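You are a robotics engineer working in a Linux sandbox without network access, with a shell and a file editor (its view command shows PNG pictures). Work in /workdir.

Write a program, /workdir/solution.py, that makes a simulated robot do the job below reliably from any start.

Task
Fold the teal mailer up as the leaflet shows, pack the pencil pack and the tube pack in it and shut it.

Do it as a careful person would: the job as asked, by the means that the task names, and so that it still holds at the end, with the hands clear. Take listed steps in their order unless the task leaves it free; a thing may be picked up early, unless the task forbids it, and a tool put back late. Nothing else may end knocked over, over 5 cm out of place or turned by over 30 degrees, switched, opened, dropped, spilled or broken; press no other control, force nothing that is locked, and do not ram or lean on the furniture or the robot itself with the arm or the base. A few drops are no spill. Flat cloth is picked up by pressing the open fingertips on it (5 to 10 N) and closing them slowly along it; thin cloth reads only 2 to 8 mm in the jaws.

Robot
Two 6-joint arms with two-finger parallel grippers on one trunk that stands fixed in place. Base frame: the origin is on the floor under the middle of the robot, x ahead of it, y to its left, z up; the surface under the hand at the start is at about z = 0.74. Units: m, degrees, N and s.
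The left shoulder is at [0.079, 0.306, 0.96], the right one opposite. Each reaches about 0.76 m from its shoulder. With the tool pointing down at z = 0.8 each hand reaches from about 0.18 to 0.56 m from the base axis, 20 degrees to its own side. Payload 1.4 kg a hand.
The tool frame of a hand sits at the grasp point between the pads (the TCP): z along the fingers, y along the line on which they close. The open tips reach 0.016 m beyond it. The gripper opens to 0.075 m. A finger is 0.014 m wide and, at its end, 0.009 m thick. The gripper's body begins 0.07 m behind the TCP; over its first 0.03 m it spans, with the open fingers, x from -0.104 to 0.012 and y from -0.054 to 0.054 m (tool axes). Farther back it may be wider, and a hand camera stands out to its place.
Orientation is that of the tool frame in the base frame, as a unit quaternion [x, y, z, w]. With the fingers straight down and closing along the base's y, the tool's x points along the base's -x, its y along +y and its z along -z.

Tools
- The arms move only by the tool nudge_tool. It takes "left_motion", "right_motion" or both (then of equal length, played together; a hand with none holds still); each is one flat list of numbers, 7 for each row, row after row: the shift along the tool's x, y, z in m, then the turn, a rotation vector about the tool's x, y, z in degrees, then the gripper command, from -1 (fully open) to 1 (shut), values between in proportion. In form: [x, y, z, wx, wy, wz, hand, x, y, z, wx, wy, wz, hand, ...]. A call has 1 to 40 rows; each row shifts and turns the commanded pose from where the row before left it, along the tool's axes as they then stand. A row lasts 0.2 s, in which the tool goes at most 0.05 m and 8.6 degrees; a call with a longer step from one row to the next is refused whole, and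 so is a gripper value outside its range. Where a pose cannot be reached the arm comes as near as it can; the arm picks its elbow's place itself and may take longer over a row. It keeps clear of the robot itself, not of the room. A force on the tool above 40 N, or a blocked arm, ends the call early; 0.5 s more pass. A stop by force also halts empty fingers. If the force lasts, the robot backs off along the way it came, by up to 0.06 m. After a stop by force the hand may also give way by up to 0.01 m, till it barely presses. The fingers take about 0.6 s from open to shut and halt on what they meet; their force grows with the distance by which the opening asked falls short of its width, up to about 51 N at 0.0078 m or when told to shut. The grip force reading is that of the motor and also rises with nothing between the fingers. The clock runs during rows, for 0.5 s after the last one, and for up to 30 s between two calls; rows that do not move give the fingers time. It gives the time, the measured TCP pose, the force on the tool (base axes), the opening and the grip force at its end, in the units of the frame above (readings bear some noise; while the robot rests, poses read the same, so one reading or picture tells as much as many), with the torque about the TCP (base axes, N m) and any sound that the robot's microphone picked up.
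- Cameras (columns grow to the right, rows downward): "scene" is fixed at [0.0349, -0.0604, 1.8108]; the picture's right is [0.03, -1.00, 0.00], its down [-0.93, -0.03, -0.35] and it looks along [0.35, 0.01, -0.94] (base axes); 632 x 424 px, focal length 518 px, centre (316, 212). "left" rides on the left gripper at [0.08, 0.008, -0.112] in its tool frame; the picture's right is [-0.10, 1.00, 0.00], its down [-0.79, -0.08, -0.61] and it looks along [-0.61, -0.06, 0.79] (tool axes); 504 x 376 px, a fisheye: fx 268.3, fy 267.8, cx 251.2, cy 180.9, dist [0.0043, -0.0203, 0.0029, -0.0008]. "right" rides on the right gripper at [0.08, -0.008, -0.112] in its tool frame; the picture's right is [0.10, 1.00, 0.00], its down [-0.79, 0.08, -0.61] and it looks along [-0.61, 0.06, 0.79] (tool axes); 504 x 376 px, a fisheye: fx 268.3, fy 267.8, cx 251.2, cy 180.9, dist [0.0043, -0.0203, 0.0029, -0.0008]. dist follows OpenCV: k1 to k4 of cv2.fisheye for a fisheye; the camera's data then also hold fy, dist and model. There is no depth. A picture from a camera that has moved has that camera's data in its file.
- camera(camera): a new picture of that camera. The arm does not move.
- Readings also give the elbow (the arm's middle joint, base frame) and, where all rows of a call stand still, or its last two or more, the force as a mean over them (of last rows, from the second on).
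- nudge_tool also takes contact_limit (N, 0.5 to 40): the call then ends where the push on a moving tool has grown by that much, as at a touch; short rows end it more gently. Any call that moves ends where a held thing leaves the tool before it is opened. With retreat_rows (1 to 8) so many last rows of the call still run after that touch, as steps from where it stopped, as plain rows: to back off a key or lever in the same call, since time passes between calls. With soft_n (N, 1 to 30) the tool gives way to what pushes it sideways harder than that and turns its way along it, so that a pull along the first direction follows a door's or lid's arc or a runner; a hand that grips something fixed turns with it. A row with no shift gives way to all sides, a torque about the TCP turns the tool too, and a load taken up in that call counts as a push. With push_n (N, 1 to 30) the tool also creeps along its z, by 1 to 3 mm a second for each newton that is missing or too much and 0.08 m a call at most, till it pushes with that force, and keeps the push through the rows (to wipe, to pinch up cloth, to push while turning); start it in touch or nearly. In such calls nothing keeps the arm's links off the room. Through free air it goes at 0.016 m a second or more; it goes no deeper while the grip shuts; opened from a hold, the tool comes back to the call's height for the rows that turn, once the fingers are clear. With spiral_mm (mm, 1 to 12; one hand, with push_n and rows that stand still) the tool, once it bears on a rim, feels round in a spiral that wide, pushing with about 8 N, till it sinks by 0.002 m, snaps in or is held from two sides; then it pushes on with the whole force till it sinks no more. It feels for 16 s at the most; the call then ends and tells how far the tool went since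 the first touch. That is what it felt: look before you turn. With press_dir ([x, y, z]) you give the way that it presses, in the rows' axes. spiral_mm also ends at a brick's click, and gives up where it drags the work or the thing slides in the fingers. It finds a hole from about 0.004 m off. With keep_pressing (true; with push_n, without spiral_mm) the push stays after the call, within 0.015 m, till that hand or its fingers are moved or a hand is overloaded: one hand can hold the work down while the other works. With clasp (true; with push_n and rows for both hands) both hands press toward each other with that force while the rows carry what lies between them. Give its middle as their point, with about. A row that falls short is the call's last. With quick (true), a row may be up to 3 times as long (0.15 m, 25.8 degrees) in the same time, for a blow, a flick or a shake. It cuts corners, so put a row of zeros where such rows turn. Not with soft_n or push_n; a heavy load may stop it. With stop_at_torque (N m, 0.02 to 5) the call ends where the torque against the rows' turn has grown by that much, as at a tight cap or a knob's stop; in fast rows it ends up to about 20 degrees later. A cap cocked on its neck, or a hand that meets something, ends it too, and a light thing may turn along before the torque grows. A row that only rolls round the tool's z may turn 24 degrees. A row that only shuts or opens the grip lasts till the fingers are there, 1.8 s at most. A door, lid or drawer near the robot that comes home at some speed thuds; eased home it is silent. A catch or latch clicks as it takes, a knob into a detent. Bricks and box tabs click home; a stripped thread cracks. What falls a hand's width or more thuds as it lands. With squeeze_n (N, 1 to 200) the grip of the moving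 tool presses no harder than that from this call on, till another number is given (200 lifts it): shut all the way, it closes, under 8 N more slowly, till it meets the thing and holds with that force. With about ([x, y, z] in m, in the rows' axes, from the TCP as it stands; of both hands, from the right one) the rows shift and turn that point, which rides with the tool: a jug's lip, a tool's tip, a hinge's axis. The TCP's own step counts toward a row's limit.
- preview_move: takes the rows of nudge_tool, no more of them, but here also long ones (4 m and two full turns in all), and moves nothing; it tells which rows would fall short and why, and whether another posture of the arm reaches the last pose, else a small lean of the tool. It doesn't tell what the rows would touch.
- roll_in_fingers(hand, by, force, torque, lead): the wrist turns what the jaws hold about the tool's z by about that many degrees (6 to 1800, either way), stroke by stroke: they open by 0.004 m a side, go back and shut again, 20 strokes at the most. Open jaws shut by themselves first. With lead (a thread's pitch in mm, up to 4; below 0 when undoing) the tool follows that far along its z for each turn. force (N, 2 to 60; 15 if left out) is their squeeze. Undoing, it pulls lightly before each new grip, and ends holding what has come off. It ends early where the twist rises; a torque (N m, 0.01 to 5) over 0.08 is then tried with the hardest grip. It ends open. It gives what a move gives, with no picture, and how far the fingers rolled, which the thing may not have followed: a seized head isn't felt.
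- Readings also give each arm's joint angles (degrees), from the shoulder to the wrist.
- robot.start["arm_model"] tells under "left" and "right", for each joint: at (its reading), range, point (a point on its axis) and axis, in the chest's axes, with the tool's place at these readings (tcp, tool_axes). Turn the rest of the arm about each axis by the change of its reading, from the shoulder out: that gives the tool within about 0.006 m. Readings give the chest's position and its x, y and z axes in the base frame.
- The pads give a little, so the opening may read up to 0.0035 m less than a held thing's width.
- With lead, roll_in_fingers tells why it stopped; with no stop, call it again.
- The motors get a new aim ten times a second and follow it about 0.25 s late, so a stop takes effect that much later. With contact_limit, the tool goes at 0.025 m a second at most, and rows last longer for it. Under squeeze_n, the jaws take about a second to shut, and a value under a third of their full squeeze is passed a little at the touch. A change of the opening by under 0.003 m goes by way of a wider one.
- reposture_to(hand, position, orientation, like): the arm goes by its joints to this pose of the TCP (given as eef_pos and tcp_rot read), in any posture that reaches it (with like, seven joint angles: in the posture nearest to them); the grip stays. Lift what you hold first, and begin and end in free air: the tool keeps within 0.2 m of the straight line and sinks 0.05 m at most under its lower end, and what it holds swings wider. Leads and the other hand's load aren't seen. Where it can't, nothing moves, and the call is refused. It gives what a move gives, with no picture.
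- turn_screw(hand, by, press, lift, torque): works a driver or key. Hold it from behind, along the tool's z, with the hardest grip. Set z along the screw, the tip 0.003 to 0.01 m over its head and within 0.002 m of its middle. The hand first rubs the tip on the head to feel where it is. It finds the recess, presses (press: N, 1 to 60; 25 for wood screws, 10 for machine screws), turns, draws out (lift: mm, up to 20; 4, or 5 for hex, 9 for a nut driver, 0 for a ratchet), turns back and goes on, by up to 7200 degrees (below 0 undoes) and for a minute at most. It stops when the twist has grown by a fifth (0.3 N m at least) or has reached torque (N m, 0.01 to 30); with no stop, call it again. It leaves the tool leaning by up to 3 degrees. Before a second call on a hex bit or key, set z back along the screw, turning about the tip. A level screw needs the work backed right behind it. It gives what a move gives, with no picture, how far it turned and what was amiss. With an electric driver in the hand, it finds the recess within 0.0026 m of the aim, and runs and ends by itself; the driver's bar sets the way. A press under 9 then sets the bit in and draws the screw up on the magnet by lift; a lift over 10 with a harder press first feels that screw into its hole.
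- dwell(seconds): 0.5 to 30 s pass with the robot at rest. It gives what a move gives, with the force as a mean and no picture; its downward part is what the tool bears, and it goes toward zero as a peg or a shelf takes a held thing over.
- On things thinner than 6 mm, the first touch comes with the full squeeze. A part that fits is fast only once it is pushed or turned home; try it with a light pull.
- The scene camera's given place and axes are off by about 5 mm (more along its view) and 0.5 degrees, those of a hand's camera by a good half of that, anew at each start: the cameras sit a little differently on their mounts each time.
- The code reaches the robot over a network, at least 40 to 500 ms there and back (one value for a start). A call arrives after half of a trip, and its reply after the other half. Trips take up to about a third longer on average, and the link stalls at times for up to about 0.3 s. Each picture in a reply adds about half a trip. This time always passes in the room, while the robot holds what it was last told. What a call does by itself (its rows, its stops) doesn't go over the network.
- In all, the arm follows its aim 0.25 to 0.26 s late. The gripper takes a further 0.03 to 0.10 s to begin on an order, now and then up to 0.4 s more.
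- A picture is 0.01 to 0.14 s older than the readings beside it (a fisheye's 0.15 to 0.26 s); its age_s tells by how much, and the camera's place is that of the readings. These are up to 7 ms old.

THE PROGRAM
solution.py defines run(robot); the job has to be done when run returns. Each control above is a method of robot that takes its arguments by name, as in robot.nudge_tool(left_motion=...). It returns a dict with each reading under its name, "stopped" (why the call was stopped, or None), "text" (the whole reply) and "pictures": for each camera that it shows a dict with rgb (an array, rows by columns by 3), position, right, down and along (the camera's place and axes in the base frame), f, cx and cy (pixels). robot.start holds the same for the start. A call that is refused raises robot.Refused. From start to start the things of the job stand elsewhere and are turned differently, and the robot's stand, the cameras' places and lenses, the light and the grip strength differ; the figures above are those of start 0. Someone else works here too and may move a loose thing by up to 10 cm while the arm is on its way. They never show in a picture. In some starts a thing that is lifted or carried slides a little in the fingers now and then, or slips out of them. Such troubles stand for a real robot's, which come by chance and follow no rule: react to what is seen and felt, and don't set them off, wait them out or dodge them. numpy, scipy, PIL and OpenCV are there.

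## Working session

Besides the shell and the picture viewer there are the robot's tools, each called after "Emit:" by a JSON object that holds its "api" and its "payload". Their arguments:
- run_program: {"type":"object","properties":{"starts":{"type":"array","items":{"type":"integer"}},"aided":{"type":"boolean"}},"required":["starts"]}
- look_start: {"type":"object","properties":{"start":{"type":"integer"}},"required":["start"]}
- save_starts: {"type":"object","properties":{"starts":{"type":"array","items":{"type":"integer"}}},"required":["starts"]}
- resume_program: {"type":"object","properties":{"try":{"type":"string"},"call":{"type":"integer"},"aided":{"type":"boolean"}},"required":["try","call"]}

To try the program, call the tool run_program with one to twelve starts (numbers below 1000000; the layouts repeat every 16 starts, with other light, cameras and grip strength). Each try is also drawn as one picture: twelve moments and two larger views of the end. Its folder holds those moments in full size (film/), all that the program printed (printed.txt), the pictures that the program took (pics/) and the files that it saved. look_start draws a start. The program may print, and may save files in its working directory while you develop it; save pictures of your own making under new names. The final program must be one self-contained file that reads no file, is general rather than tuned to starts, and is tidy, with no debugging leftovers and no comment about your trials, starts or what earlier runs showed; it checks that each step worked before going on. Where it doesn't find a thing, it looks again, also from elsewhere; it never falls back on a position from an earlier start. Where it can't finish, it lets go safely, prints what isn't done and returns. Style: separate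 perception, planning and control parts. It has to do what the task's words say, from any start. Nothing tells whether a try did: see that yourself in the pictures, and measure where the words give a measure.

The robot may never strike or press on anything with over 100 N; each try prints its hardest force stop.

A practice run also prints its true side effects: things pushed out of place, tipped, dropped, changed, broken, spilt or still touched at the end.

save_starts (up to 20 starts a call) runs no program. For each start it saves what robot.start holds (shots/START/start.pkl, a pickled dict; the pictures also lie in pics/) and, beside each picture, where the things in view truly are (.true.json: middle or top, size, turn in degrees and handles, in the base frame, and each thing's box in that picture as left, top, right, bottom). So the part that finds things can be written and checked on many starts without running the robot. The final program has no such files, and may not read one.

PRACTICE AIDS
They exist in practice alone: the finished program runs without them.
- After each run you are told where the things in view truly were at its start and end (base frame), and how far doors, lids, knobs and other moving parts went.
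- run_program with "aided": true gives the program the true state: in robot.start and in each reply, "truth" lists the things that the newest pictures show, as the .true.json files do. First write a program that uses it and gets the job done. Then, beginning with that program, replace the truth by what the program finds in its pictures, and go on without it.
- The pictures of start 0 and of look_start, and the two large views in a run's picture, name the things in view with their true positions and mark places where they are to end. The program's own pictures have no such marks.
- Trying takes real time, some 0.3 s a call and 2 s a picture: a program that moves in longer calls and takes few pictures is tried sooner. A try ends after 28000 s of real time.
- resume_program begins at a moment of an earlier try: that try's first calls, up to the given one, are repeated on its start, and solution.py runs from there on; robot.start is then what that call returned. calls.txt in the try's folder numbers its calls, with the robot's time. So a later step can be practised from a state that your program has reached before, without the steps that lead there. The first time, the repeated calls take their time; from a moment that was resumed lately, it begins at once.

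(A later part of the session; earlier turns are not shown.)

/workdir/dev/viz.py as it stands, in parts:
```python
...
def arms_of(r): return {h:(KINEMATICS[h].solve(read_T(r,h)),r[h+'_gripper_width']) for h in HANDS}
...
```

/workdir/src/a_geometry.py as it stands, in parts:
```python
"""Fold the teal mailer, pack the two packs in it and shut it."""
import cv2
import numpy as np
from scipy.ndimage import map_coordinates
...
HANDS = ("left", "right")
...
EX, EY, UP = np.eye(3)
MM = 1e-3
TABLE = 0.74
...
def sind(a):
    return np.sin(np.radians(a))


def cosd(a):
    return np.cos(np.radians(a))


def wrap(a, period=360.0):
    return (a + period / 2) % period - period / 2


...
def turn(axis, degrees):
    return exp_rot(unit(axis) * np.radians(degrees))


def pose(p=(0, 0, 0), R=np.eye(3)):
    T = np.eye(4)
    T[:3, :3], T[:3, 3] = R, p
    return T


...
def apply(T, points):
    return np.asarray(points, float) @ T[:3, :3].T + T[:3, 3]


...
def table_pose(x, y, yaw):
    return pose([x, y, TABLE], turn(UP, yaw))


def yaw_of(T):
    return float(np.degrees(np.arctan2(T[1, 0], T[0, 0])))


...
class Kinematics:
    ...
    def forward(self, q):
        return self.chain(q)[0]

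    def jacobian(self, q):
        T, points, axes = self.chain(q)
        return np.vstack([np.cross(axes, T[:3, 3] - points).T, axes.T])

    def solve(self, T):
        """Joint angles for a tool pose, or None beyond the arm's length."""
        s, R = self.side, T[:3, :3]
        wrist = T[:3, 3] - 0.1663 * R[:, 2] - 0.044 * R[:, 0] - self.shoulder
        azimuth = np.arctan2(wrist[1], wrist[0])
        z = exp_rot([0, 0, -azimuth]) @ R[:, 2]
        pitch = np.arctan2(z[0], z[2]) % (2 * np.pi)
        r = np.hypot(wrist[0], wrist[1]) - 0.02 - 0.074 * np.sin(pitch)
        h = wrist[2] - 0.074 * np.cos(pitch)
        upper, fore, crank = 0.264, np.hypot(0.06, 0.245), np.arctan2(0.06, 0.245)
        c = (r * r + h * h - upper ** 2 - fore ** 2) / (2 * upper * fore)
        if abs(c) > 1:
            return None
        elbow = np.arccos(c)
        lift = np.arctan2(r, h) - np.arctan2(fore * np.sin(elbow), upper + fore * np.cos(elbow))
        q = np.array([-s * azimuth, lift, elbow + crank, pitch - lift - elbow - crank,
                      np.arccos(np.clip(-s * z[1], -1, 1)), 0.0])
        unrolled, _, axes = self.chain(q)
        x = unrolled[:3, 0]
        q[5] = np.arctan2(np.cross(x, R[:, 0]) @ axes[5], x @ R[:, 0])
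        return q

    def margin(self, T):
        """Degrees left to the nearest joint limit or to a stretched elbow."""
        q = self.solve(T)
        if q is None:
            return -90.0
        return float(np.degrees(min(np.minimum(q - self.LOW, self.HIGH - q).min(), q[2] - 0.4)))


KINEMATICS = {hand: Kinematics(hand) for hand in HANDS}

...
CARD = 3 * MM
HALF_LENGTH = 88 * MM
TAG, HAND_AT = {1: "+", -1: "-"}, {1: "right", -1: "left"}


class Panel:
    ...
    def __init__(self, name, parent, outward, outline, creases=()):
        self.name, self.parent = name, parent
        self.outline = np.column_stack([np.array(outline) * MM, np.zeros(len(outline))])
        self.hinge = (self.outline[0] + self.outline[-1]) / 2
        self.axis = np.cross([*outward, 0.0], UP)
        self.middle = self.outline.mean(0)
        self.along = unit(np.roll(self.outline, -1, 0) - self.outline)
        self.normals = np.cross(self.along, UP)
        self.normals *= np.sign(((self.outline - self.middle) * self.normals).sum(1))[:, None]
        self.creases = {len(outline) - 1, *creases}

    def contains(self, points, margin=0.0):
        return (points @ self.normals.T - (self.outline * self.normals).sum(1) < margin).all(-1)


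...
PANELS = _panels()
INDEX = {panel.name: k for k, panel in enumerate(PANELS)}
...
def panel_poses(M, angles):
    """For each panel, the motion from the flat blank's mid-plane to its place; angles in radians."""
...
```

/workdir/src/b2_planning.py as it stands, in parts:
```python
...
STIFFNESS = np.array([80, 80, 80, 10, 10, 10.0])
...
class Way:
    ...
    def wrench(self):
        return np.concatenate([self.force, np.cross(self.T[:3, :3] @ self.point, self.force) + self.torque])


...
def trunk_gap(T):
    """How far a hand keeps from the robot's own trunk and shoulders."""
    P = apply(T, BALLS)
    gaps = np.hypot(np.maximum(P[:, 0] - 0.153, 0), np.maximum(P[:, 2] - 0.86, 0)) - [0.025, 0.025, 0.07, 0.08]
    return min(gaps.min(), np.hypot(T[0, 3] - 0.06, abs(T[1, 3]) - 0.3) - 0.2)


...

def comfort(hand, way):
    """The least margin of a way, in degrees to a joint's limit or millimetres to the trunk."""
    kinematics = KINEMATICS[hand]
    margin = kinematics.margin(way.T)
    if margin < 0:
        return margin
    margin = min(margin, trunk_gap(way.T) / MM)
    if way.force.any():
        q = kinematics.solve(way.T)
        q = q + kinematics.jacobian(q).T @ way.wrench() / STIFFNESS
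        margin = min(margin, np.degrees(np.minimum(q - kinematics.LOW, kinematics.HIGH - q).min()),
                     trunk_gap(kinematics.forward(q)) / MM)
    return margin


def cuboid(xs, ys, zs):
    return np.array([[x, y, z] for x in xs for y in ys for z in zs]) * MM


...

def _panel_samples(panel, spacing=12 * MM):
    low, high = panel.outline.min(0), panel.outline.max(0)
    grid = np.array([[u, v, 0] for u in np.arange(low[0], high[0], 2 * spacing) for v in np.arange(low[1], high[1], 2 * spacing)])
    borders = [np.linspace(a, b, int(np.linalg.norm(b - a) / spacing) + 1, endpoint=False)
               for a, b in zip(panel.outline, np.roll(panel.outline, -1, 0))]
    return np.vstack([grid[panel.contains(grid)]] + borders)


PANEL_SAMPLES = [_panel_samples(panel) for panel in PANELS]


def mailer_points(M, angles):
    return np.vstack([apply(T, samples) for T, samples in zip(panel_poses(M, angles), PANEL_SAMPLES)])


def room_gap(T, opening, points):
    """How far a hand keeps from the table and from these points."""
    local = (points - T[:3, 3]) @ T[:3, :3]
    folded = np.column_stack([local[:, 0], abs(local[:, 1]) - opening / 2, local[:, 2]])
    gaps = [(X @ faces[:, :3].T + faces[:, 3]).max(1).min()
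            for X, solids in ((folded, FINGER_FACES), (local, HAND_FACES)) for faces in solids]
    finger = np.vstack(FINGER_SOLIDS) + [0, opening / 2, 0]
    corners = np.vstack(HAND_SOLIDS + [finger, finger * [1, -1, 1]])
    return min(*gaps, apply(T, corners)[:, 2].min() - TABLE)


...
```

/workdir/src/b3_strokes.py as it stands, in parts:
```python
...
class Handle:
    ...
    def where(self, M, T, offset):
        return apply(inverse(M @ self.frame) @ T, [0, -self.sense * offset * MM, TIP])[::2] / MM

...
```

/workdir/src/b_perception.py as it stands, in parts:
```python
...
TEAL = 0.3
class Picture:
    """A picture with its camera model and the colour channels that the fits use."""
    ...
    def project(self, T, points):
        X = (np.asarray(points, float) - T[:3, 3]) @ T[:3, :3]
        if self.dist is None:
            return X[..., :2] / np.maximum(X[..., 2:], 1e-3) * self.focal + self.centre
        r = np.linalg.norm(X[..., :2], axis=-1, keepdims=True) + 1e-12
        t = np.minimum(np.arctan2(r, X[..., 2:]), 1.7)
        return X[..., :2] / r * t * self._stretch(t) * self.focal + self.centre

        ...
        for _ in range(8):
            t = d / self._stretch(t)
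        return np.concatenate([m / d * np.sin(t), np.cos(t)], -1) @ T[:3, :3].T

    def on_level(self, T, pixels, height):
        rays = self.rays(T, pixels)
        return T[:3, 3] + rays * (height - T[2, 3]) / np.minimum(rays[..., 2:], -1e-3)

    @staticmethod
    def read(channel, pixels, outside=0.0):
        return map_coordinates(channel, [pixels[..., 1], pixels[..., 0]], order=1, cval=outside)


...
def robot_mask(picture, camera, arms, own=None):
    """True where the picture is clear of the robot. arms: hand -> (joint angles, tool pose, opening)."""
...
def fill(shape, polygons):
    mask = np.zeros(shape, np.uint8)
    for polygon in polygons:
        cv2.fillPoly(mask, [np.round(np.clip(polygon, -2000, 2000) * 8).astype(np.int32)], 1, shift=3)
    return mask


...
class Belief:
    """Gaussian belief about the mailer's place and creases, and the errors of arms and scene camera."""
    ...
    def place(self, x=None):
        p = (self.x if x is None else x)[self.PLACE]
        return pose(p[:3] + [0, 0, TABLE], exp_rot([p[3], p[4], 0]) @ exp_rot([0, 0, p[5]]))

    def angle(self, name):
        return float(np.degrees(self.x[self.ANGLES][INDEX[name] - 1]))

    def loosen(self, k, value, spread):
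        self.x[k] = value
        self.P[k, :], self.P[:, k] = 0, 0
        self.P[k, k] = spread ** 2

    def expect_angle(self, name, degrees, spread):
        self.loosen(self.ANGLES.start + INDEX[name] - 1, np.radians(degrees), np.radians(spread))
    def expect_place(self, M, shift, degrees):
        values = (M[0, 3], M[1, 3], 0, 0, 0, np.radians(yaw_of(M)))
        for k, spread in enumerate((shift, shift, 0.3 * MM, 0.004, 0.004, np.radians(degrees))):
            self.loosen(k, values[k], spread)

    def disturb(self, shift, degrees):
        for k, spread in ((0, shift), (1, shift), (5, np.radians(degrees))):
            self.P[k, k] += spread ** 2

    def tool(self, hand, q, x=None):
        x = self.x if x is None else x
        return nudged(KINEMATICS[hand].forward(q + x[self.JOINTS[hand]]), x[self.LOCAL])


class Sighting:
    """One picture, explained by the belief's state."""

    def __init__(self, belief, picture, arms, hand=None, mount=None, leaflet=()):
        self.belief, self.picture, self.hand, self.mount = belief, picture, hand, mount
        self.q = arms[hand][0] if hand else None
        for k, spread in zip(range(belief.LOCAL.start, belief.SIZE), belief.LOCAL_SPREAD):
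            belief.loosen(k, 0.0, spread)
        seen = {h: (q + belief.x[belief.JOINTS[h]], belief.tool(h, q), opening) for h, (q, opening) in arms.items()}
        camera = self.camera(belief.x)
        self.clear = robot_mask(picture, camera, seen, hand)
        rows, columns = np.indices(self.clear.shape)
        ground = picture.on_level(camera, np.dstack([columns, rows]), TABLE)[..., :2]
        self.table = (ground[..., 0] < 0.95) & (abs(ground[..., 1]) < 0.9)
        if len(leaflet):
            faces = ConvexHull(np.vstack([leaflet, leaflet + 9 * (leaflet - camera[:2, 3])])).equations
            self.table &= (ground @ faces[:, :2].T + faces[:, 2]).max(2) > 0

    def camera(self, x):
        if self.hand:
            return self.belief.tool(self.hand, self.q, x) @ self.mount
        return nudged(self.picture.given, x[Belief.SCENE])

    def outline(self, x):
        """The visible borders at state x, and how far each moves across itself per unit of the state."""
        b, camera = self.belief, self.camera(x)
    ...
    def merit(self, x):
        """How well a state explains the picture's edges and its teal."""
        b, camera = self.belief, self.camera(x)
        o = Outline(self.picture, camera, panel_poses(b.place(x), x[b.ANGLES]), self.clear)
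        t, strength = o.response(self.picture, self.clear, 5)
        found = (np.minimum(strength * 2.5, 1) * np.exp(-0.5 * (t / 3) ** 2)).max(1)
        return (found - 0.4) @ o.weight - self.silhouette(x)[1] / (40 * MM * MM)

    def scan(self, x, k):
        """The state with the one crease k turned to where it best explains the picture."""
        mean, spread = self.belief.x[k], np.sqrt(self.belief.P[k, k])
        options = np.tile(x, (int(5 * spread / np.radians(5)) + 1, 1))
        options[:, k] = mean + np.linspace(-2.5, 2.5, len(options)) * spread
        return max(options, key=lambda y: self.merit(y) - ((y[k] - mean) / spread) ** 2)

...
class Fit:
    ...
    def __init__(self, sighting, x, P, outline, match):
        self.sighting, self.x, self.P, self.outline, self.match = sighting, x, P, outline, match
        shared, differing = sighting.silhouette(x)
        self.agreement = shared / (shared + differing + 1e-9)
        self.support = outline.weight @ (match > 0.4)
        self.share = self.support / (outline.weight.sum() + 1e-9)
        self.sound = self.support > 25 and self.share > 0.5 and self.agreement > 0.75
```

```bash
cd /workdir && python - <<'E'
import json,glob,numpy as np
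for k in range(16):
    T={}
    for f in glob.glob(f'shots/{k}/pics/*.true.json')+glob.glob(f'shots/{k+16}/pics/*.true.json'):
        d=json.load(open(f)); d=d if isinstance(d,list) else d.get('truth',d.get('things'))
        for t in d: T.setdefault(t['name'],t)
    s=''
    for n in ('teal mailer','pencil pack','tube pack'):
        t=T.get(n); s+=' %s %s %s |'%(n[:4],np.round(t['centre'][:2],3),t.get('yaw')) if t else ' none |'
    other=[n for n in T if not n.startswith(('teal','pencil','tube'))]
    print(k,s,[(n,np.round(T[n].get('centre',[0,0,0]),2).tolist(),T[n].get('yaw')) for n in other])
print(json.dumps(T['teal mailer'])); print(json.dumps(T['pencil pack']))
E
```

```text
0  teal [ 0.343 -0.154] -101.0 | penc [0.491 0.234] 89.0 | tube [ 0.56  -0.453] -72.0 | []
1  teal [0.432 0.087] -90.0 | penc [0.622 0.324] 5.0 | tube [ 0.609 -0.161] 160.0 | []
2  teal [ 0.414 -0.002] 67.0 | penc [0.414 0.299] 69.0 | tube [ 0.459 -0.219] 69.0 | []
3  teal [ 0.352 -0.003] -92.0 | penc [0.392 0.351] 69.0 | tube [ 0.495 -0.21 ] 126.0 | []
4  teal [ 0.532 -0.037] 60.0 | penc [0.551 0.3  ] 153.0 | tube [ 0.566 -0.289] 9.0 | []
5  teal [ 0.521 -0.236] 157.0 | penc [0.375 0.171] 87.0 | tube [ 0.605 -0.475] 69.0 | []
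6  teal [ 0.419 -0.023] -88.0 | penc [0.596 0.212] -102.0 | tube [ 0.58  -0.294] -120.0 | []
7  teal [0.317 0.066] -131.0 | penc [0.396 0.304] 31.0 | tube [ 0.466 -0.244] 23.0 | []
8  teal [ 0.302 -0.113] -81.0 | penc [0.283 0.226] -61.0 | tube [ 0.562 -0.282] -2.0 | []
9  teal [0.497 0.101] -133.0 | penc [0.546 0.373] 124.0 | tube [ 0.508 -0.16 ] -11.0 | []
10  teal [0.434 0.147] -73.0 | penc [0.55  0.419] 118.0 | tube [ 0.585 -0.052] -85.0 | []
11  teal [ 0.42  -0.096] -115.0 | penc [0.562 0.269] -137.0 | tube [ 0.618 -0.369] 166.0 | []
12  teal [ 0.364 -0.069] -70.0 | penc [0.457 0.299] 68.0 | tube [ 0.619 -0.341] -15.0 | []
13  teal [ 0.47  -0.169] 135.0 | penc [0.485 0.175] -83.0 | tube [ 0.61  -0.422] -37.0 | []
14  teal [ 0.467 -0.059] 139.0 | penc [0.339 0.201] -173.0 | tube [ 0.526 -0.356] 163.0 | []
15  teal [ 0.437 -0.029] 108.0 | penc [0.243 0.261] 123.0 | tube [ 0.362 -0.258] 140.0 | []
{"name": "teal mailer", "centre": [0.437, -0.029, 0.741], "size": [0.176, 0.103, 0.003], "yaw": 108.0, "tilt": 0, "foot_top_z": [0.74, 0.743], "box": [295, 135, 350, 207]}
{"name": "pencil pack", "centre": [0.243, 0.261, 0.748], "size": [0.1, 0.04, 0.017], "yaw": 123.0, "tilt": 0, "foot_top_z": [0.74, 0.757], "box": [258, 284, 276, 291]}
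```

```bash
cd /workdir && cp -r src /workdir/old/src2 && python - <<'E'
import re
s=open('src/a_geometry.py').read()
a=s.index('    def solve(self, T):'); b=s.index('KINEMATICS = {')
new='''    def solve(self, T):
        """Joint angles for a tool pose, or None beyond the arm's length."""
        s = self.side
        x, z = T[:3, 0].tolist(), T[:3, 2].tolist()
        wrist = (T[:3, 3] - 0.1663 * T[:3, 2] - 0.044 * T[:3, 0] - self.shoulder).tolist()
        azimuth = math.atan2(wrist[1], wrist[0])
        ca, sa = math.cos(azimuth), math.sin(azimuth)
        pitch = math.atan2(ca * z[0] + sa * z[1], z[2]) % (2 * math.pi)
        cp, sp = math.cos(pitch), math.sin(pitch)
        r, h = math.hypot(wrist[0], wrist[1]) - 0.02 - 0.074 * sp, wrist[2] - 0.074 * cp
        upper, fore, crank = 0.264, math.hypot(0.06, 0.245), math.atan2(0.06, 0.245)
        c = (r * r + h * h - upper ** 2 - fore ** 2) / (2 * upper * fore)
        if abs(c) > 1:
            return None
        elbow = math.acos(c)
        lift = math.atan2(r, h) - math.atan2(fore * math.sin(elbow), upper + fore * c)
        sway = math.acos(min(max(s * (sa * z[0] - ca * z[1]), -1), 1))
        ahead, aside = ca * x[0] + sa * x[1], ca * x[1] - sa * x[0]
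        roll = math.atan2(-s * aside * math.sin(sway) - (sp * ahead + cp * x[2]) * math.cos(sway), cp * ahead - sp * x[2])
        return np.array([-s * azimuth, lift, elbow + crank, pitch - lift - elbow - crank, sway, roll])

    def slack(self, q):
        """Degrees left to the nearest joint limit or to a stretched elbow."""
        return math.degrees(min(np.minimum(q - self.LOW, self.HIGH - q).min(), q[2] - 0.4))

    def margin(self, T):
        q = self.solve(T)
        return -90.0 if q is None else self.slack(q)


'''
s=s[:a]+new+s[b:]
s=s.replace('import cv2\nimport numpy','import copy\nimport math\n\nimport cv2\nimport numpy')
open('src/a_geometry.py','w').write(s)
E
python - <<'E'
import sys,time; sys.path.insert(0,'/workdir/src')
from a_geometry import *
r=np.random.default_rng(0); e=0
for h in HANDS:
    K=KINEMATICS[h]
    for i in range(300):
        q=r.uniform([-1,-.3,.6,-1.2,.3,-2],[1,1,2.2,1.2,2.8,2]); T=K.forward(q); q2=K.solve(T); e=max(e,abs(K.forward(q2)-T).max())
t=time.time(); [K.margin(T) for _ in range(2000)]; print(e,(time.time()-t)/2000)
E
grep -v '^   ' runs/044_start11/printed.txt | cut -c1-200; grep -v '^   ' runs/047_start11/printed.txt | cut -c1-200;  grep -v '^   ' runs/046_start11/printed.txt | cut -c1-200 | head -12
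```

```text
3.079550503493067e-12 2.7470350265502928e-05
17 bend 90 lean 2 t33 [429 -94 -114] front=86 |R[-54 -52 44] e[2 6 2] F[3 -2 3] w2 g51
18 bend 90 lean 1 t37 [364 -105 -173] front=88 |R[-57 -49 45] e[1 6 1] F[-2 1 1] w2 g51
19 bend 128 lean -38 t40 [362 -97 -175] front=127 |R[-56 -22 34] e[1 2 1] F[-1 -0 4] w2 g51
20 bend 74 lean 16 t43 [362 -97 -175] front=74 |R[-56 -61 43] e[2 -2 3] F[2 2 2] w2 g51
21 opened t44 [362 -97 -175] front=65 |R[-56 -61 41] e[2 -2 1] F[1 1 1] w30 g0
22 off t46 [362 -97 -175] front=65 |R[-57 -74 87] e[1 -0 -1] F[0 0 -1] w30 g0
MARK a 22
25 clamped t52 [363 -103 -174] front=86 |R[30 -54 48] e[0 6 3] F[-0 -0 0] w2 g51
26 bend 154 lean -66 t57 [364 -92 -175]tilt4 back=4 front=142 front ear+=-10 front ear-=-10 outer+=-2 |R[32 -11 32] e[-1 -3 12] F[1 2 7] w3 g51
27 bend 88 lean 1 t61 [363 -92 -175] front=89 front ear+=-2 front ear-=-2 outer+=-2 |R[32 -52 47] e[1 -4 3] F[1 0 3] w2 g50
28 bend 88 lean 2 t62 [381 -33 -180] front=87 front ear+=-2 front ear-=-2 outer+=-2 |R[34 -54 48] e[3 2 1] F[4 2 1] w2 g50
29 opened t64 [381 -33 -180] front=78 front ear+=-2 front ear-=-2 outer+=-2 |R[32 -57 42] e[1 -1 -2] F[-0 1 0] w30 g0
30 off t65 [381 -33 -180] front=78 front ear+=-2 front ear-=-2 outer+=-2 |R[32 -59 94] e[1 -1 -0] F[2 2 -1] w30 g0
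MARK front 32
pinch tuck right [1. 0. 0.] [0.035 0.209 0.   ] margin 39
36 touch t77 [381 -33 -180] front=78 front ear+=-2* front ear-=-2* outer+=-2 |R[38 184 3] e[3 1 -0] F[0 -0 3] w74 g0
37 press lean 0.8 t79 [381 -33 -180] front=78 front ear+=-2* front ear-=-2* outer+=-2 |R[39 187 -1] e[4 3 -3] F[0 -2 30] w74 g0
38 squeeze lean 0.9 t81 [380 -34 -180] front=78 front ear+=-2* front ear-=-2* outer+=-2 |R[38 188 -2] e[4 2 -1] F[1 -3 31] w70 g11
39 lift lean -46.8 t84 [380 -34 -180] front=78 front ear+=-2* front ear-=-2* outer+=-2 tuck=69 |R[38 180 -7] e[4 -9 -5] F[3 -1 27] w55 g8
41 open t89 [381 -34 -180] front=78 front ear+=-2* front ear-=-2* outer+=-2 tuck=32 |R[36 184 81] e[1 -1 1] F[-2 -1 -1] w75 g0
MARK tuck 41
(31.225270419552036, 1, 0, -10)
57 fold t122 [381 -37 179] back=135 front=66 front ear+=-2 front ear-=-2 lid=-68 |R[0 35 110] e[1 -2 4] F[4 4 7] w2 g50
58 push 8 t124 [381 -37 179] back=140 back ear+=-11 front=66 front ear+=-2 front ear-=-2 lid=-72 |R[0 29 106] e[1 -1 5] F[4 4 10] w2 g51
59 push 12 t125 [381 -37 179] back=147 back ear+=-28 back ear-=-28 front=66 front ear+=-2 front ear-=-2 lid=-77 |R[1 22 100] e[1 -2 6] F[5 4 14] w2 g50
60 push 16 t126 [381 -37 179] back=160 back ear+=-72 back ear-=-72 front=66 front ear+=-2 front ear-=-2 lid=-88 |R[1 16 89] e[2 -4 1] F[4 4 16] w2 g52
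61 push 22 t128 [381 -37 179] back=162 back ear+=-79 back ear-=-79 front=66 front ear+=-2 front ear-=-2 lid=-90 |R[1 14 87] e[2 -3 3] F[2 7 26] w2 g51
62 push 28 t129 [381 -37 179] back=162 back ear+=-79 back ear-=-79 front=66 front ear+=-2 front ear-=-2 lid=-90 |R[3 14 82] e[4 -2 1] F[2 10 31] w2 g51
64 back t133 [381 -37 179] back=90 back ear+=-43 back ear-=-79* front=66 front ear+=-2 front ear-=-2 lid=-35 |R[-2 91 120] e[-0 -2 -1] F[-1 -1 -0] w2 g51
65 open t135 [381 -37 179] back=89 back ear+=-43 back ear-=-79* front=66 front ear+=-2 front ear-=-2 lid=-42 tuck=11 |R[-2 92 121] e[-0 -1 -1] F[-1 -0 0] w70 g0
66 out t136 [381 -37 179] back=89 back ear+=-43 back ear-=-43 front=66 front ear+=-2 front ear-=-2 lid=-42 tuck=11 |R[-1 146 198] e[1 -0 -0] F[1 -1 -1] w70 g0
67 up t140 [381 -38 180] back=88 back ear+=-43 back ear-=-43 front=66 front ear+=-2 front ear-=-2 lid=-42 tuck=11 |L[20 -23 101] e[-0 -2 -2] F[-1 -0 -2] w0 g34 |R[1 145 199] e[1 -0 0] F[0 0 -1] w70 g0
MARK walls 69
(31.157623457588805, 1, 0, -10)
45 hold t99 [382 -34 180] front=69 front ear+=-2 front ear-=-2 tuck=32 |L[26 -35 -7] e[5 -13 -10] F[-3 -1 22] w0 g33
48 under t106 [382 -34 180] front=68 front ear+=-2 front ear-=-2 tuck=32 |R[1 249 5] e[1 -1 -1] F[-1 0 -0] w36 g0
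49 clamped t108 [382 -34 180] front=68 front ear+=-2 front ear-=-2 lid=3 tuck=58 |R[1 222 33] e[1 -3 2] F[-1 2 1] w2 g46
MARK held 49
50 45 t110 [381 -35 180]tilt6 back=26 front=74 front ear+=-2 front ear-=-2 lid=9 tuck=17 |R[-1 186 137] e[0 6 -3] F[-0 -1 -4] w2 g46
51 80 t112 [381 -35 179]tilt4 back=64 front=71 front ear+=-2 front ear-=-2 lid=9 tuck=6 |R[-1 94 190] e[1 10 1] F[1 3 -1] w2 g46
52 42 t114 [381 -36 180]tilt2 back=37 front=69 front ear+=-2 front ear-=-2 tuck=9 |R[-1 192 127] e[0 3 -4] F[1 -1 -1] w2 g47
53 open t115 [381 -36 180] back=32 front=67 front ear+=-2 front ear-=-2 lid=2 tuck=22 |R[2 188 128] e[3 1 -5] F[2 -1 -0] w40 g0
54 in t117 [381 -36 180] back=34 front=67 front ear+=-2 front ear-=-2 lid=2 tuck=23 |R[1 146 89] e[2 -1 -3] F[1 1 0] w40 g0
55 deep t119 [381 -36 180] back=39 front=67 front ear+=-2 front ear-=-2 lid=4 |R[1 145 89] e[2 -2 -4] F[-1 2 2] w2 g52
MARK deep 56
```

```bash
cd /workdir && python - <<'E'
s=open('src/b_perception.py').read()

s=s.replace('''    def angle(self, name):
        return float(np.degrees(self.x[self.ANGLES][INDEX[name] - 1]))
''','''    def angle(self, name):
        return float(np.degrees(self.x[self.ANGLES][INDEX[name] - 1]))

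    def doubt(self, name):
        return float(np.degrees(np.sqrt(np.diag(self.P)[self.ANGLES][INDEX[name] - 1])))

    def points(self):
        return mailer_points(self.place(), self.x[self.ANGLES])
''')

s=s.replace('''class Sighting:
    """One picture, explained by the belief's state."""

    def __init__(self, belief, picture, arms, hand=None, mount=None, leaflet=()):
        self.belief, self.picture, self.hand, self.mount = belief, picture, hand, mount
        self.q = arms[hand][0] if hand else None
        for k, spread in zip(range(belief.LOCAL.start, belief.SIZE), belief.LOCAL_SPREAD):
            belief.loosen(k, 0.0, spread)
        seen = {h: (q + belief.x[belief.JOINTS[h]], belief.tool(h, q), opening) for h, (q, opening) in arms.items()}
        camera = self.camera(belief.x)
        self.clear = robot_mask(picture, camera, seen, hand)
        rows, columns = np.indices(self.clear.shape)
        ground = picture.on_level(camera, np.dstack([columns, rows]), TABLE)[..., :2]
        self.table = (ground[..., 0] < 0.95) & (abs(ground[..., 1]) < 0.9)
        if len(leaflet):
            faces = ConvexHull(np.vstack([leaflet, leaflet + 9 * (leaflet - camera[:2, 3])])).equations
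            self.table &= (ground @ faces[:, :2].T + faces[:, 2]).max(2) > 0
''','''class View:
    """A picture, the arms' joint angles and openings as it was taken, and the hand and mount of its camera."""

    def __init__(self, picture, arms, hand=None, mount=None):
        self.picture, self.arms, self.hand, self.mount = picture, arms, hand, mount


class Sighting:
    """One view, to be explained by a state near the belief."""

    def __init__(self, belief, view, leaflet=()):
        self.belief = belief = copy.deepcopy(belief)
        self.picture, self.hand, self.mount = view.picture, view.hand, view.mount
        self.q = view.arms[self.hand][0] if self.hand else None
        for k, spread in zip(range(belief.LOCAL.start, belief.SIZE), belief.LOCAL_SPREAD):
            belief.loosen(k, 0.0, spread)
        arms = {h: (q + belief.x[belief.JOINTS[h]], belief.tool(h, q), opening) for h, (q, opening) in view.arms.items()}
        camera = self.camera(belief.x)
        self.clear = robot_mask(self.picture, camera, arms, self.hand)
        ground = self.picture.on_level(camera, self.picture.grid(4), TABLE)[..., :2]
        table = (ground[..., 0] < 0.95) & (abs(ground[..., 1]) < 0.9)
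        if len(leaflet):
            faces = ConvexHull(np.vstack([leaflet, leaflet + 9 * (leaflet - camera[:2, 3])])).equations
            table &= (ground @ faces[:, :2].T + faces[:, 2]).max(2) > 0
        self.table = cv2.resize(table.astype(np.uint8), self.clear.shape[::-1], interpolation=cv2.INTER_NEAREST) > 0
''')

s=s.replace('''    @staticmethod
    def read(channel''','''    def grid(self, step):
        return np.dstack(np.indices(self.grey.shape)[::-1])[step // 2::step, step // 2::step]

    @staticmethod
    def read(channel''')

s=s.replace('''        options = np.tile(x, (int(5 * spread / np.radians(5)) + 1, 1))
        options[:, k] = mean + np.linspace(-2.5, 2.5, len(options)) * spread
''','''        low, high = np.clip(mean + np.array([-2.5, 2.5]) * spread, *PANELS[k - Belief.ANGLES.start + 1].span)
        options = np.tile(x, (int((high - low) / np.radians(5)) + 2, 1))
        options[:, k] = np.linspace(low, high, len(options))
''')

s=s.replace('''        self.sound = self.support > 25 and self.share > 0.5 and self.agreement > 0.75
''','''        self.merit = sighting.merit(x)
        self.sound = self.support > 25 and self.share > 0.5 and self.agreement > 0.75
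        self.good = self.sound and self.share > 0.75 and self.agreement > 0.93
        self.camera = sighting.camera(x)
''')
open('src/b_perception.py','w').write(s)

s=open('src/a_geometry.py').read()
s=s.replace('''        self.name, self.parent = name, parent
''','''        self.name, self.parent = name, parent
        self.span = np.radians(SPANS.get(name.strip("+-"), (-8, 120)))
''')
s=s.replace('''TAG, HAND_AT = {1: "+", -1: "-"}, {1: "right", -1: "left"}
''','''TAG, HAND_AT = {1: "+", -1: "-"}, {1: "right", -1: "left"}
SPANS = {"lid": (-60, 100), "front ear": (-25, 105), "back ear": (-60, 105), "wing": (-20, 180)}
''')
s+='''

def _panel_samples(panel, spacing=12 * MM):
    low, high = panel.outline.min(0), panel.outline.max(0)
    grid = np.array([[u, v, 0] for u in np.arange(low[0], high[0], 2 * spacing) for v in np.arange(low[1], high[1], 2 * spacing)])
    borders = [np.linspace(a, b, int(np.linalg.norm(b - a) / spacing) + 1, endpoint=False)
               for a, b in zip(panel.outline, np.roll(panel.outline, -1, 0))]
    return np.vstack([grid[panel.contains(grid)]] + borders)


PANEL_SAMPLES = [_panel_samples(panel) for panel in PANELS]


def mailer_points(M, angles):
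    return np.vstack([apply(T, samples) for T, samples in zip(panel_poses(M, angles), PANEL_SAMPLES)])
'''
open('src/a_geometry.py','w').write(s)
s=open('src/b2_planning.py').read()
a=s.index('def _panel_samples'); b=s.index('def room_gap')
s=s[:a]+s[b:]
a=s.index('def comfort'); b=s.index('def cuboid')
s=s[:a]+'''def comfort(hand, way, M=np.eye(4)):
    """The least margin of a way given in the frame M, in degrees to a joint's limit or millimetres to the trunk."""
    kinematics, T = KINEMATICS[hand], M @ way.T
    q = kinematics.solve(T)
    margin = -90.0 if q is None else min(kinematics.slack(q), trunk_gap(T) / MM)
    if margin > 0 and np.linalg.norm(way.force) > 4:
        q = q + kinematics.jacobian(q).T @ (way.wrench().reshape(2, 3) @ M[:3, :3].T).ravel() / STIFFNESS
        margin = min(margin, kinematics.slack(q + [0, 0, 0.1, 0, 0, 0]), trunk_gap(kinematics.forward(q)) / MM)
    return margin


def least_comfort(hand, ways, M=np.eye(4)):
    least = np.inf
    for way in ways:
        least = min(least, comfort(hand, way, M))
        if least < 0:
            break
    return least


'''+s[b:]
open('src/b2_planning.py','w').write(s)
E
cat > src/b1_finding.py <<'E'
from b_perception import *


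class Chart:
    """A picture redrawn as a plan of the things at one height."""

    def __init__(self, sighting, height, step, middle=(0.47, 0.0), half=(0.39, 0.7), yaw=0.0):
        self.picture, self.camera = sighting.picture, sighting.camera(sighting.belief.x)
        self.height, self.step, self.origin = height, step, np.subtract(middle, half)
        xs, ys = (np.arange(0, 2 * h, step) + o for h, o in zip(half, self.origin))
        self.points = np.stack([*np.meshgrid(xs, ys, indexing="ij"), np.full((len(xs), len(ys)), height)], -1)
        self.pixels = self.picture.project(self.camera, self.points).astype(np.float32)
        self.seen = self.draw(sighting.clear & sighting.table) > 0.99

    def draw(self, channel):
        return cv2.remap(channel.astype(np.float32), self.pixels, None, cv2.INTER_LINEAR)

    def cells(self, points):
        """The columns and rows that these points cover."""
        eye = self.camera[:3, 3]
        cast_down = eye + (points - eye) * (eye[2] - self.height) / np.maximum(eye[2] - points[..., 2:], 0.02)
        return ((cast_down[..., :2] - self.origin) / self.step)[..., ::-1]

    def mailer(self, M, angles):
        return [self.cells(apply(T, panel.outline)) for T, panel in zip(panel_poses(M, angles), PANELS)]


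def locate_mailer(sighting):
    """Where a mailer with the believed creases best covers the teal of a picture, and the share that it covers."""
    chart, angles = Chart(sighting, TABLE, 5 * MM), sighting.belief.x[Belief.ANGLES]
    votes = (np.where(chart.draw(sighting.picture.teal) > TEAL, 1, -1) * chart.seen).astype(np.float32)
    size = 2 * int(0.3 / chart.step) + 1
    near = cv2.boxFilter(np.maximum(votes, 0), -1, (size // 3, size // 3), borderType=cv2.BORDER_CONSTANT)
    spot, yaws = chart.points[np.unravel_index(near.argmax(), near.shape)], range(-180, 180, 6)
    for _ in range(2):
        results = []
        for yaw in yaws:
            shape = fill((size, size), [cells - chart.cells(spot) + size // 2 for cells in chart.mailer(table_pose(*spot[:2], yaw), angles)])
            score = cv2.filter2D(votes, -1, shape.astype(np.float32), borderType=cv2.BORDER_CONSTANT)
            results.append((score.max(), yaw, score.argmax(), shape.sum()))
        best = max(results)
        spot = chart.points.reshape(-1, 3)[best[2]]
        yaws = {result[1] + d for result in sorted(results)[-8:] for d in (-2, 0, 2)}
    return table_pose(*spot[:2], best[1]), best[0] / (best[3] + 1)


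def track(belief, view, leaflet, random):
    """The best fit to a view: near the belief, else farther from it, else wherever the teal is."""
    fit = Sighting(belief, view, leaflet).fit(random)
    if not fit.good:
        loose = copy.deepcopy(belief)
        loose.disturb(0.02, 8)
        fit = max(fit, Sighting(loose, view, leaflet).fit(random), key=lambda f: f.merit + 8 * (f is fit))
        if fit.agreement < 0.85 or not fit.sound:
            loose.expect_place(locate_mailer(fit.sighting)[0], 0.015, 6)
            fit = max(fit, Sighting(loose, view, leaflet).fit(random), key=lambda f: f.merit + 15 * (f is fit))
    return fit


def find_leaflet(sighting):
    """Points on the leaflet's lowest drawings: the teal that is not the mailer's."""
    chart, belief = Chart(sighting, TABLE + 0.015, 4 * MM, (0.65, 0), (0.3, 0.7)), sighting.belief
    mailer = fill(chart.seen.shape, chart.mailer(belief.place(), belief.x[Belief.ANGLES]))
    rest = (chart.draw(sighting.picture.teal) > 0.22) & chart.seen & (cv2.dilate(mailer, np.ones((9, 9))) == 0)
    rest = cv2.morphologyEx(rest.astype(np.uint8), cv2.MORPH_OPEN, np.ones((4, 4)))
    count, labels = cv2.connectedComponents(cv2.dilate(rest, np.ones((25, 25))))
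    if rest.sum() < 100:
        return np.zeros((0, 2))
    drawings = chart.points[(labels == 1 + np.bincount(labels[rest > 0])[1:].argmax()) & (rest > 0), :2]
    return drawings[drawings[:, 0] < drawings[:, 0].min() + 0.08]


def find_table_edge(sighting):
    """How far ahead the table begins: the farthest long straight border before the robot."""
    chart = Chart(sighting, TABLE, 4 * MM, (0.23, 0), (0.15, 0.6))
    colour = np.log(chart.draw(sighting.picture.rgb) + 12)
    usable = chart.seen & (cv2.dilate(chart.draw(sighting.picture.teal), np.ones((3, 3))) < 0.2)
    change = abs(colour[4:] - colour[:-4]).max(2)
    for row in reversed(range(len(change))):
        both = usable[row] & usable[row + 4]
        if both.sum() > 30 and np.median(change[row, both]) > 0.12:
            return float(chart.points[row, 0, 0])
    return float(chart.points[0, 0, 0])


class Pack:
    """One of the things to be packed: its size, how much a colour looks like its top, and its place in the box."""

    def __init__(self, name, size, likeness, contrast, berth):
        self.name, self.size, self.likeness, self.contrast = name, np.array(size) * MM, likeness, contrast
        self.berth = np.array(berth) * MM

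    def points(self, P):
        return apply(P, np.array([[u, v, 1] for u in np.linspace(-0.5, 0.5, 7) for v in (-0.5, 0, 0.5)]) * self.size)


PACKS = [Pack("pencil pack", (100, 40, 17), lambda c: (c[..., 0] - c[..., 2]) / (c.mean(-1) + 60), 0.3, (3, 7, 3)),
         Pack("tube pack", (72, 38, 17), lambda c: np.log(c.min(-1) + 60), 0.08, (8, 7, 20))]


def find_pack(sighting, pack, base, near=None, radius=0.15):
    """The pose of a pack lying at the height base, from the four sides of its top, and how clear they are."""
    step = 2.5 * MM if near is None else 1.5 * MM
    chart = Chart(sighting, base + pack.size[2], step, *(((0.46, 0), (0.32, 0.62)) if near is None else (near[:2], (radius, radius))))
    look = pack.likeness(chart.draw(sighting.picture.rgb)).astype(np.float32)
    teal = chart.draw(sighting.picture.teal) > TEAL
    if base < TABLE + CARD / 2 and (chart.seen & ~teal).any():
        look[cv2.dilate(teal.astype(np.uint8), np.ones((3, 3))) > 0] = np.median(look[chart.seen & ~teal])
    layers = np.dstack([look, chart.seen.astype(np.float32)])
    span = np.arange(-int(0.06 / step), int(0.06 / step) + 1) * step

    def score(yaw, middle, size):
        """For each cell of a square turned by yaw, how clear the sides of a pack centred there are."""
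        spin = np.array([[cosd(yaw), sind(yaw)], [-sind(yaw), cosd(yaw)]])
        to_chart = np.column_stack([spin, middle - spin @ [size // 2, size // 2]])
        turned = cv2.warpAffine(layers, to_chart, (size, size), flags=cv2.INTER_LINEAR | cv2.WARP_INVERSE_MAP)
        sides = []
        for axis, sense in ((0, 1), (0, -1), (1, 1), (1, -1)):
            out = sense * span - pack.size[axis] / 2
            across = -out * np.exp(-0.5 * (out / (1.4 * step)) ** 2)
            across, along = across / across.clip(0).sum(), abs(span) < pack.size[1 - axis] / 2 - 2 * MM
            fall, seen = (cv2.sepFilter2D(turned[..., k], -1, *(along / along.sum(), kernel)[::1 - 2 * axis])
                          for k, kernel in enumerate((across, abs(across))))
            sides.append(np.tanh(fall / pack.contrast) * (seen > 1.9))
        return np.mean(sides, 0) * 0.6 + np.min(sides, 0) * 0.4, to_chart

    def peak(yaw, middle, size):
        values, to_chart = score(yaw, middle, size)
        return values.max(), yaw, to_chart @ [*np.unravel_index(values.argmax(), values.shape)[::-1], 1]

    whole = np.array(look.shape[::-1])
    _, yaw, cell = max((peak(yaw, whole / 2, int(np.hypot(*whole))) for yaw in range(0, 180, 6)), key=lambda found: found[0])
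    fine = [peak(yaw + d, cell, len(span) + 12) for d in range(-6, 7)]
    quality = max(found[0] for found in fine)
    weights = [max(found[0] - 0.95 * quality, 0) + 1e-12 for found in fine]
    yaw, cell = (np.average([found[k] for found in fine], 0, weights) for k in (1, 2))
    return pose([*(chart.origin + cell[::-1] * step), base], turn(UP, yaw)), float(quality)


class Room:
    """What stands around the mailer: the table's near edge, the leaflet's footprint and the loose packs."""

    def __init__(self):
        self.edge, self.foot, self.leaflet, self.packs = 0.0, 0.9, np.zeros((0, 2)), {}

    def chart(self, sightings):
        self.edge = max(find_table_edge(sighting) for sighting in sightings)
        drawings = np.vstack([find_leaflet(sighting) for sighting in sightings])
        if len(drawings):
            self.foot, left, right = drawings[:, 0].min() - 0.025, drawings[:, 1].max() + 0.04, drawings[:, 1].min() - 0.04
            self.leaflet = np.array([[x, y] for x in (self.foot, self.foot + 0.2) for y in (left, right)])

    def points(self, but=None):
        things = [pack.points(P) for pack, P in self.packs.items() if pack is not but]
        if len(self.leaflet):
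            things.append([[self.foot + 0.8 * height, y, TABLE + height] for height in np.arange(0, 0.25, 0.02)
                           for y in np.arange(self.leaflet[1, 1], self.leaflet[0, 1] + 0.02, 0.02)])
        return np.vstack([np.zeros((0, 3))] + things)
E
sed -i 's/def __init__(self, sighting, height, step, middle=(0.47, 0.0), half=(0.39, 0.7), yaw=0.0):/def __init__(self, sighting, height, step, middle=(0.47, 0.0), half=(0.39, 0.7)):/' src/b1_finding.py
cat > dev/t_find.py <<'E'
import sys,pickle,json,time; sys.path.insert(0,'/workdir/dev')
from viz import *
from b1_finding import *
for k in map(int,sys.argv[1:]):
    s=pickle.load(open(f'/workdir/shots/{k}/start.pkl','rb')); T={t['name']:t for t in json.load(open(f'/workdir/shots/{k}/pics/000_scene.true.json'))['things']}
    b=Belief(); V=View(Picture(s['pictures']['scene']),arms_of(s)); t0=time.time()
    M,q=locate_mailer(Sighting(b,V)); t1=time.time(); b.expect_place(M,.01,4); f=track(b,V,(),np.random.default_rng(0)); b.x,b.P=f.x,f.P; t2=time.time()
    room=Room(); room.chart([Sighting(b,V)]); t=T['teal mailer']; M=b.place(); S=Sighting(b,V,room.leaflet)
    out='%d q%.2f e[%.0f %.0f %.1f] sh%.2f ag%.2f foot %.2f y %s edge %.2f'%(k,q,*(M[:2,3]-t['centre'][:2])*1e3,wrap(yaw_of(M)-t['yaw']),f.share,f.agreement,room.foot,room.leaflet[:2,1].round(2),room.edge)
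    for p in PACKS:
        X,q=find_pack(S,p,TABLE); t=T.get(p.name)
        out+=' | %s q%.2f'%(p.name[:3],q)+(' e[%.0f %.0f %.0f]'%(*(X[:2,3]-t['centre'][:2])*1e3,wrap(yaw_of(X)-t['yaw'],180)) if t else ' hidden')
    print(out,'t %.1f %.1f %.1f'%(t1-t0,t2-t1,time.time()-t2),flush=True)
E
export OMP_NUM_THREADS=1; (python dev/t_find.py 0 1 2 3 4 5 6 7 > tmp/a.txt &  python dev/t_find.py 8 9 10 11 12 13 14 15 18 > tmp/b.txt; wait); cat tmp/a.txt tmp/b.txt
```

```text
0 q0.90 e[-11 -1 -0.5] sh0.97 ag0.86 foot 0.67 y [ 0.22 -0.24] edge 0.24 | pen q0.94 e[-13 -2 -0] | tub q0.99 e[-13 0 -0] t 1.9 6.6 11.4
1 q0.85 e[-4 1 -0.5] sh0.98 ag0.89 foot 0.72 y [ 0.26 -0.2 ] edge 0.30 | pen q0.94 e[-2 -6 -0] | tub q1.00 e[-7 -1 2] t 2.2 6.8 10.7
2 q0.84 e[5 8 0.4] sh0.92 ag0.87 foot 0.60 y [ 0.21 -0.23] edge 0.20 | pen q0.08 e[-231 -8 45] | tub q1.00 e[3 8 3] t 2.2 6.6 12.0
3 q0.86 e[-3 5 1.0] sh0.98 ag0.88 foot 0.66 y [ 0.16 -0.28] edge 0.25 | pen q0.09 e[123 -567 61] | tub q1.00 e[-2 8 0] t 2.4 7.1 12.7
4 q0.87 e[2 -7 -0.0] sh0.98 ag0.88 foot 0.70 y [ 0.3  -0.16] edge 0.25 | pen q0.30 e[37 -28 -17] | tub q1.00 e[3 -6 -3] t 2.3 6.6 12.0
5 q0.88 e[7 1 -0.4] sh0.97 ag0.90 foot 0.71 y [-0.02 -0.45] edge 0.31 | pen q0.91 e[8 -1 1] | tub q1.00 e[7 -1 -3] t 2.7 7.1 11.6
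6 q0.85 e[-9 -5 -0.3] sh0.97 ag0.89 foot 0.66 y [ 0.28 -0.17] edge 0.24 | pen q0.92 e[-12 -8 0] | tub q1.00 e[-9 -4 0] t 2.9 8.2 12.4
7 q0.59 e[-5 -1 0.1] sh0.91 ag0.84 foot 0.59 y [ 0.33 -0.13] edge 0.16 | pen q0.14 e[-6 -7 -1] | tub q0.34 e[138 830 -62] t 2.4 11.1 11.7
8 q0.87 e[-1 -2 -0.2] sh0.98 ag0.86 foot 0.64 y [ 0.08 -0.38] edge 0.20 | pen q0.28 e[4 -2 -5] | tub q1.00 e[-2 -3 2] t 2.3 7.8 10.3
9 q0.82 e[-2 14 0.2] sh0.93 ag0.90 foot 0.73 y [ 0.4  -0.06] edge 0.30 | pen q0.80 e[-7 10 -3] | tub q1.00 e[-2 16 -1] t 2.2 7.1 10.8
10 q0.87 e[2 1 -0.6] sh0.98 ag0.87 foot 0.66 y [ 0.29 -0.15] edge 0.25 | pen q0.95 e[0 -0 1] | tub q1.00 e[0 1 -5] t 2.2 7.8 11.8
11 q0.87 e[-4 -9 0.2] sh0.97 ag0.89 foot 0.70 y [ 0.14 -0.31] edge 0.29 | pen q0.95 e[-11 -12 -0] | tub q0.99 e[-3 -6 2] t 2.0 6.5 12.3
12 q0.89 e[-4 5 0.4] sh0.98 ag0.87 foot 0.65 y [ 0.23 -0.23] edge 0.24 | pen q0.09 e[-256 -233 65] | tub q1.00 e[-2 7 -3] t 2.1 7.2 12.3
13 q0.83 e[4 -6 -0.2] sh0.98 ag0.91 foot 0.72 y [ 0.15 -0.3 ] edge 0.30 | pen q0.93 e[3 -9 -0] | tub q1.00 e[3 -5 -5] t 2.1 6.3 13.4
14 q0.71 e[5 2 0.6] sh0.99 ag0.83 foot 0.67 y [ 0.09 -0.36] edge 0.26 | pen q0.24 e[44 -21 -77] | tub q1.00 e[6 4 -1] t 2.4 14.4 11.7
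15 q0.62 e[2 -8 -0.0] sh0.97 ag0.84 foot 0.61 y [ 0.15 -0.3 ] edge 0.18 | pen q0.05 e[-140 -836 58] | tub q0.55 e[-165 265 -31] t 2.4 11.1 10.8
18 q0.18 e[-8 -52 -34.9] sh0.41 ag0.70 foot 0.42 y [0.24 0.11] edge 0.24 | pen q0.47 e[-2 10 14] | tub q1.00 e[284 328 -17] t 2.0 8.0 11.5
```

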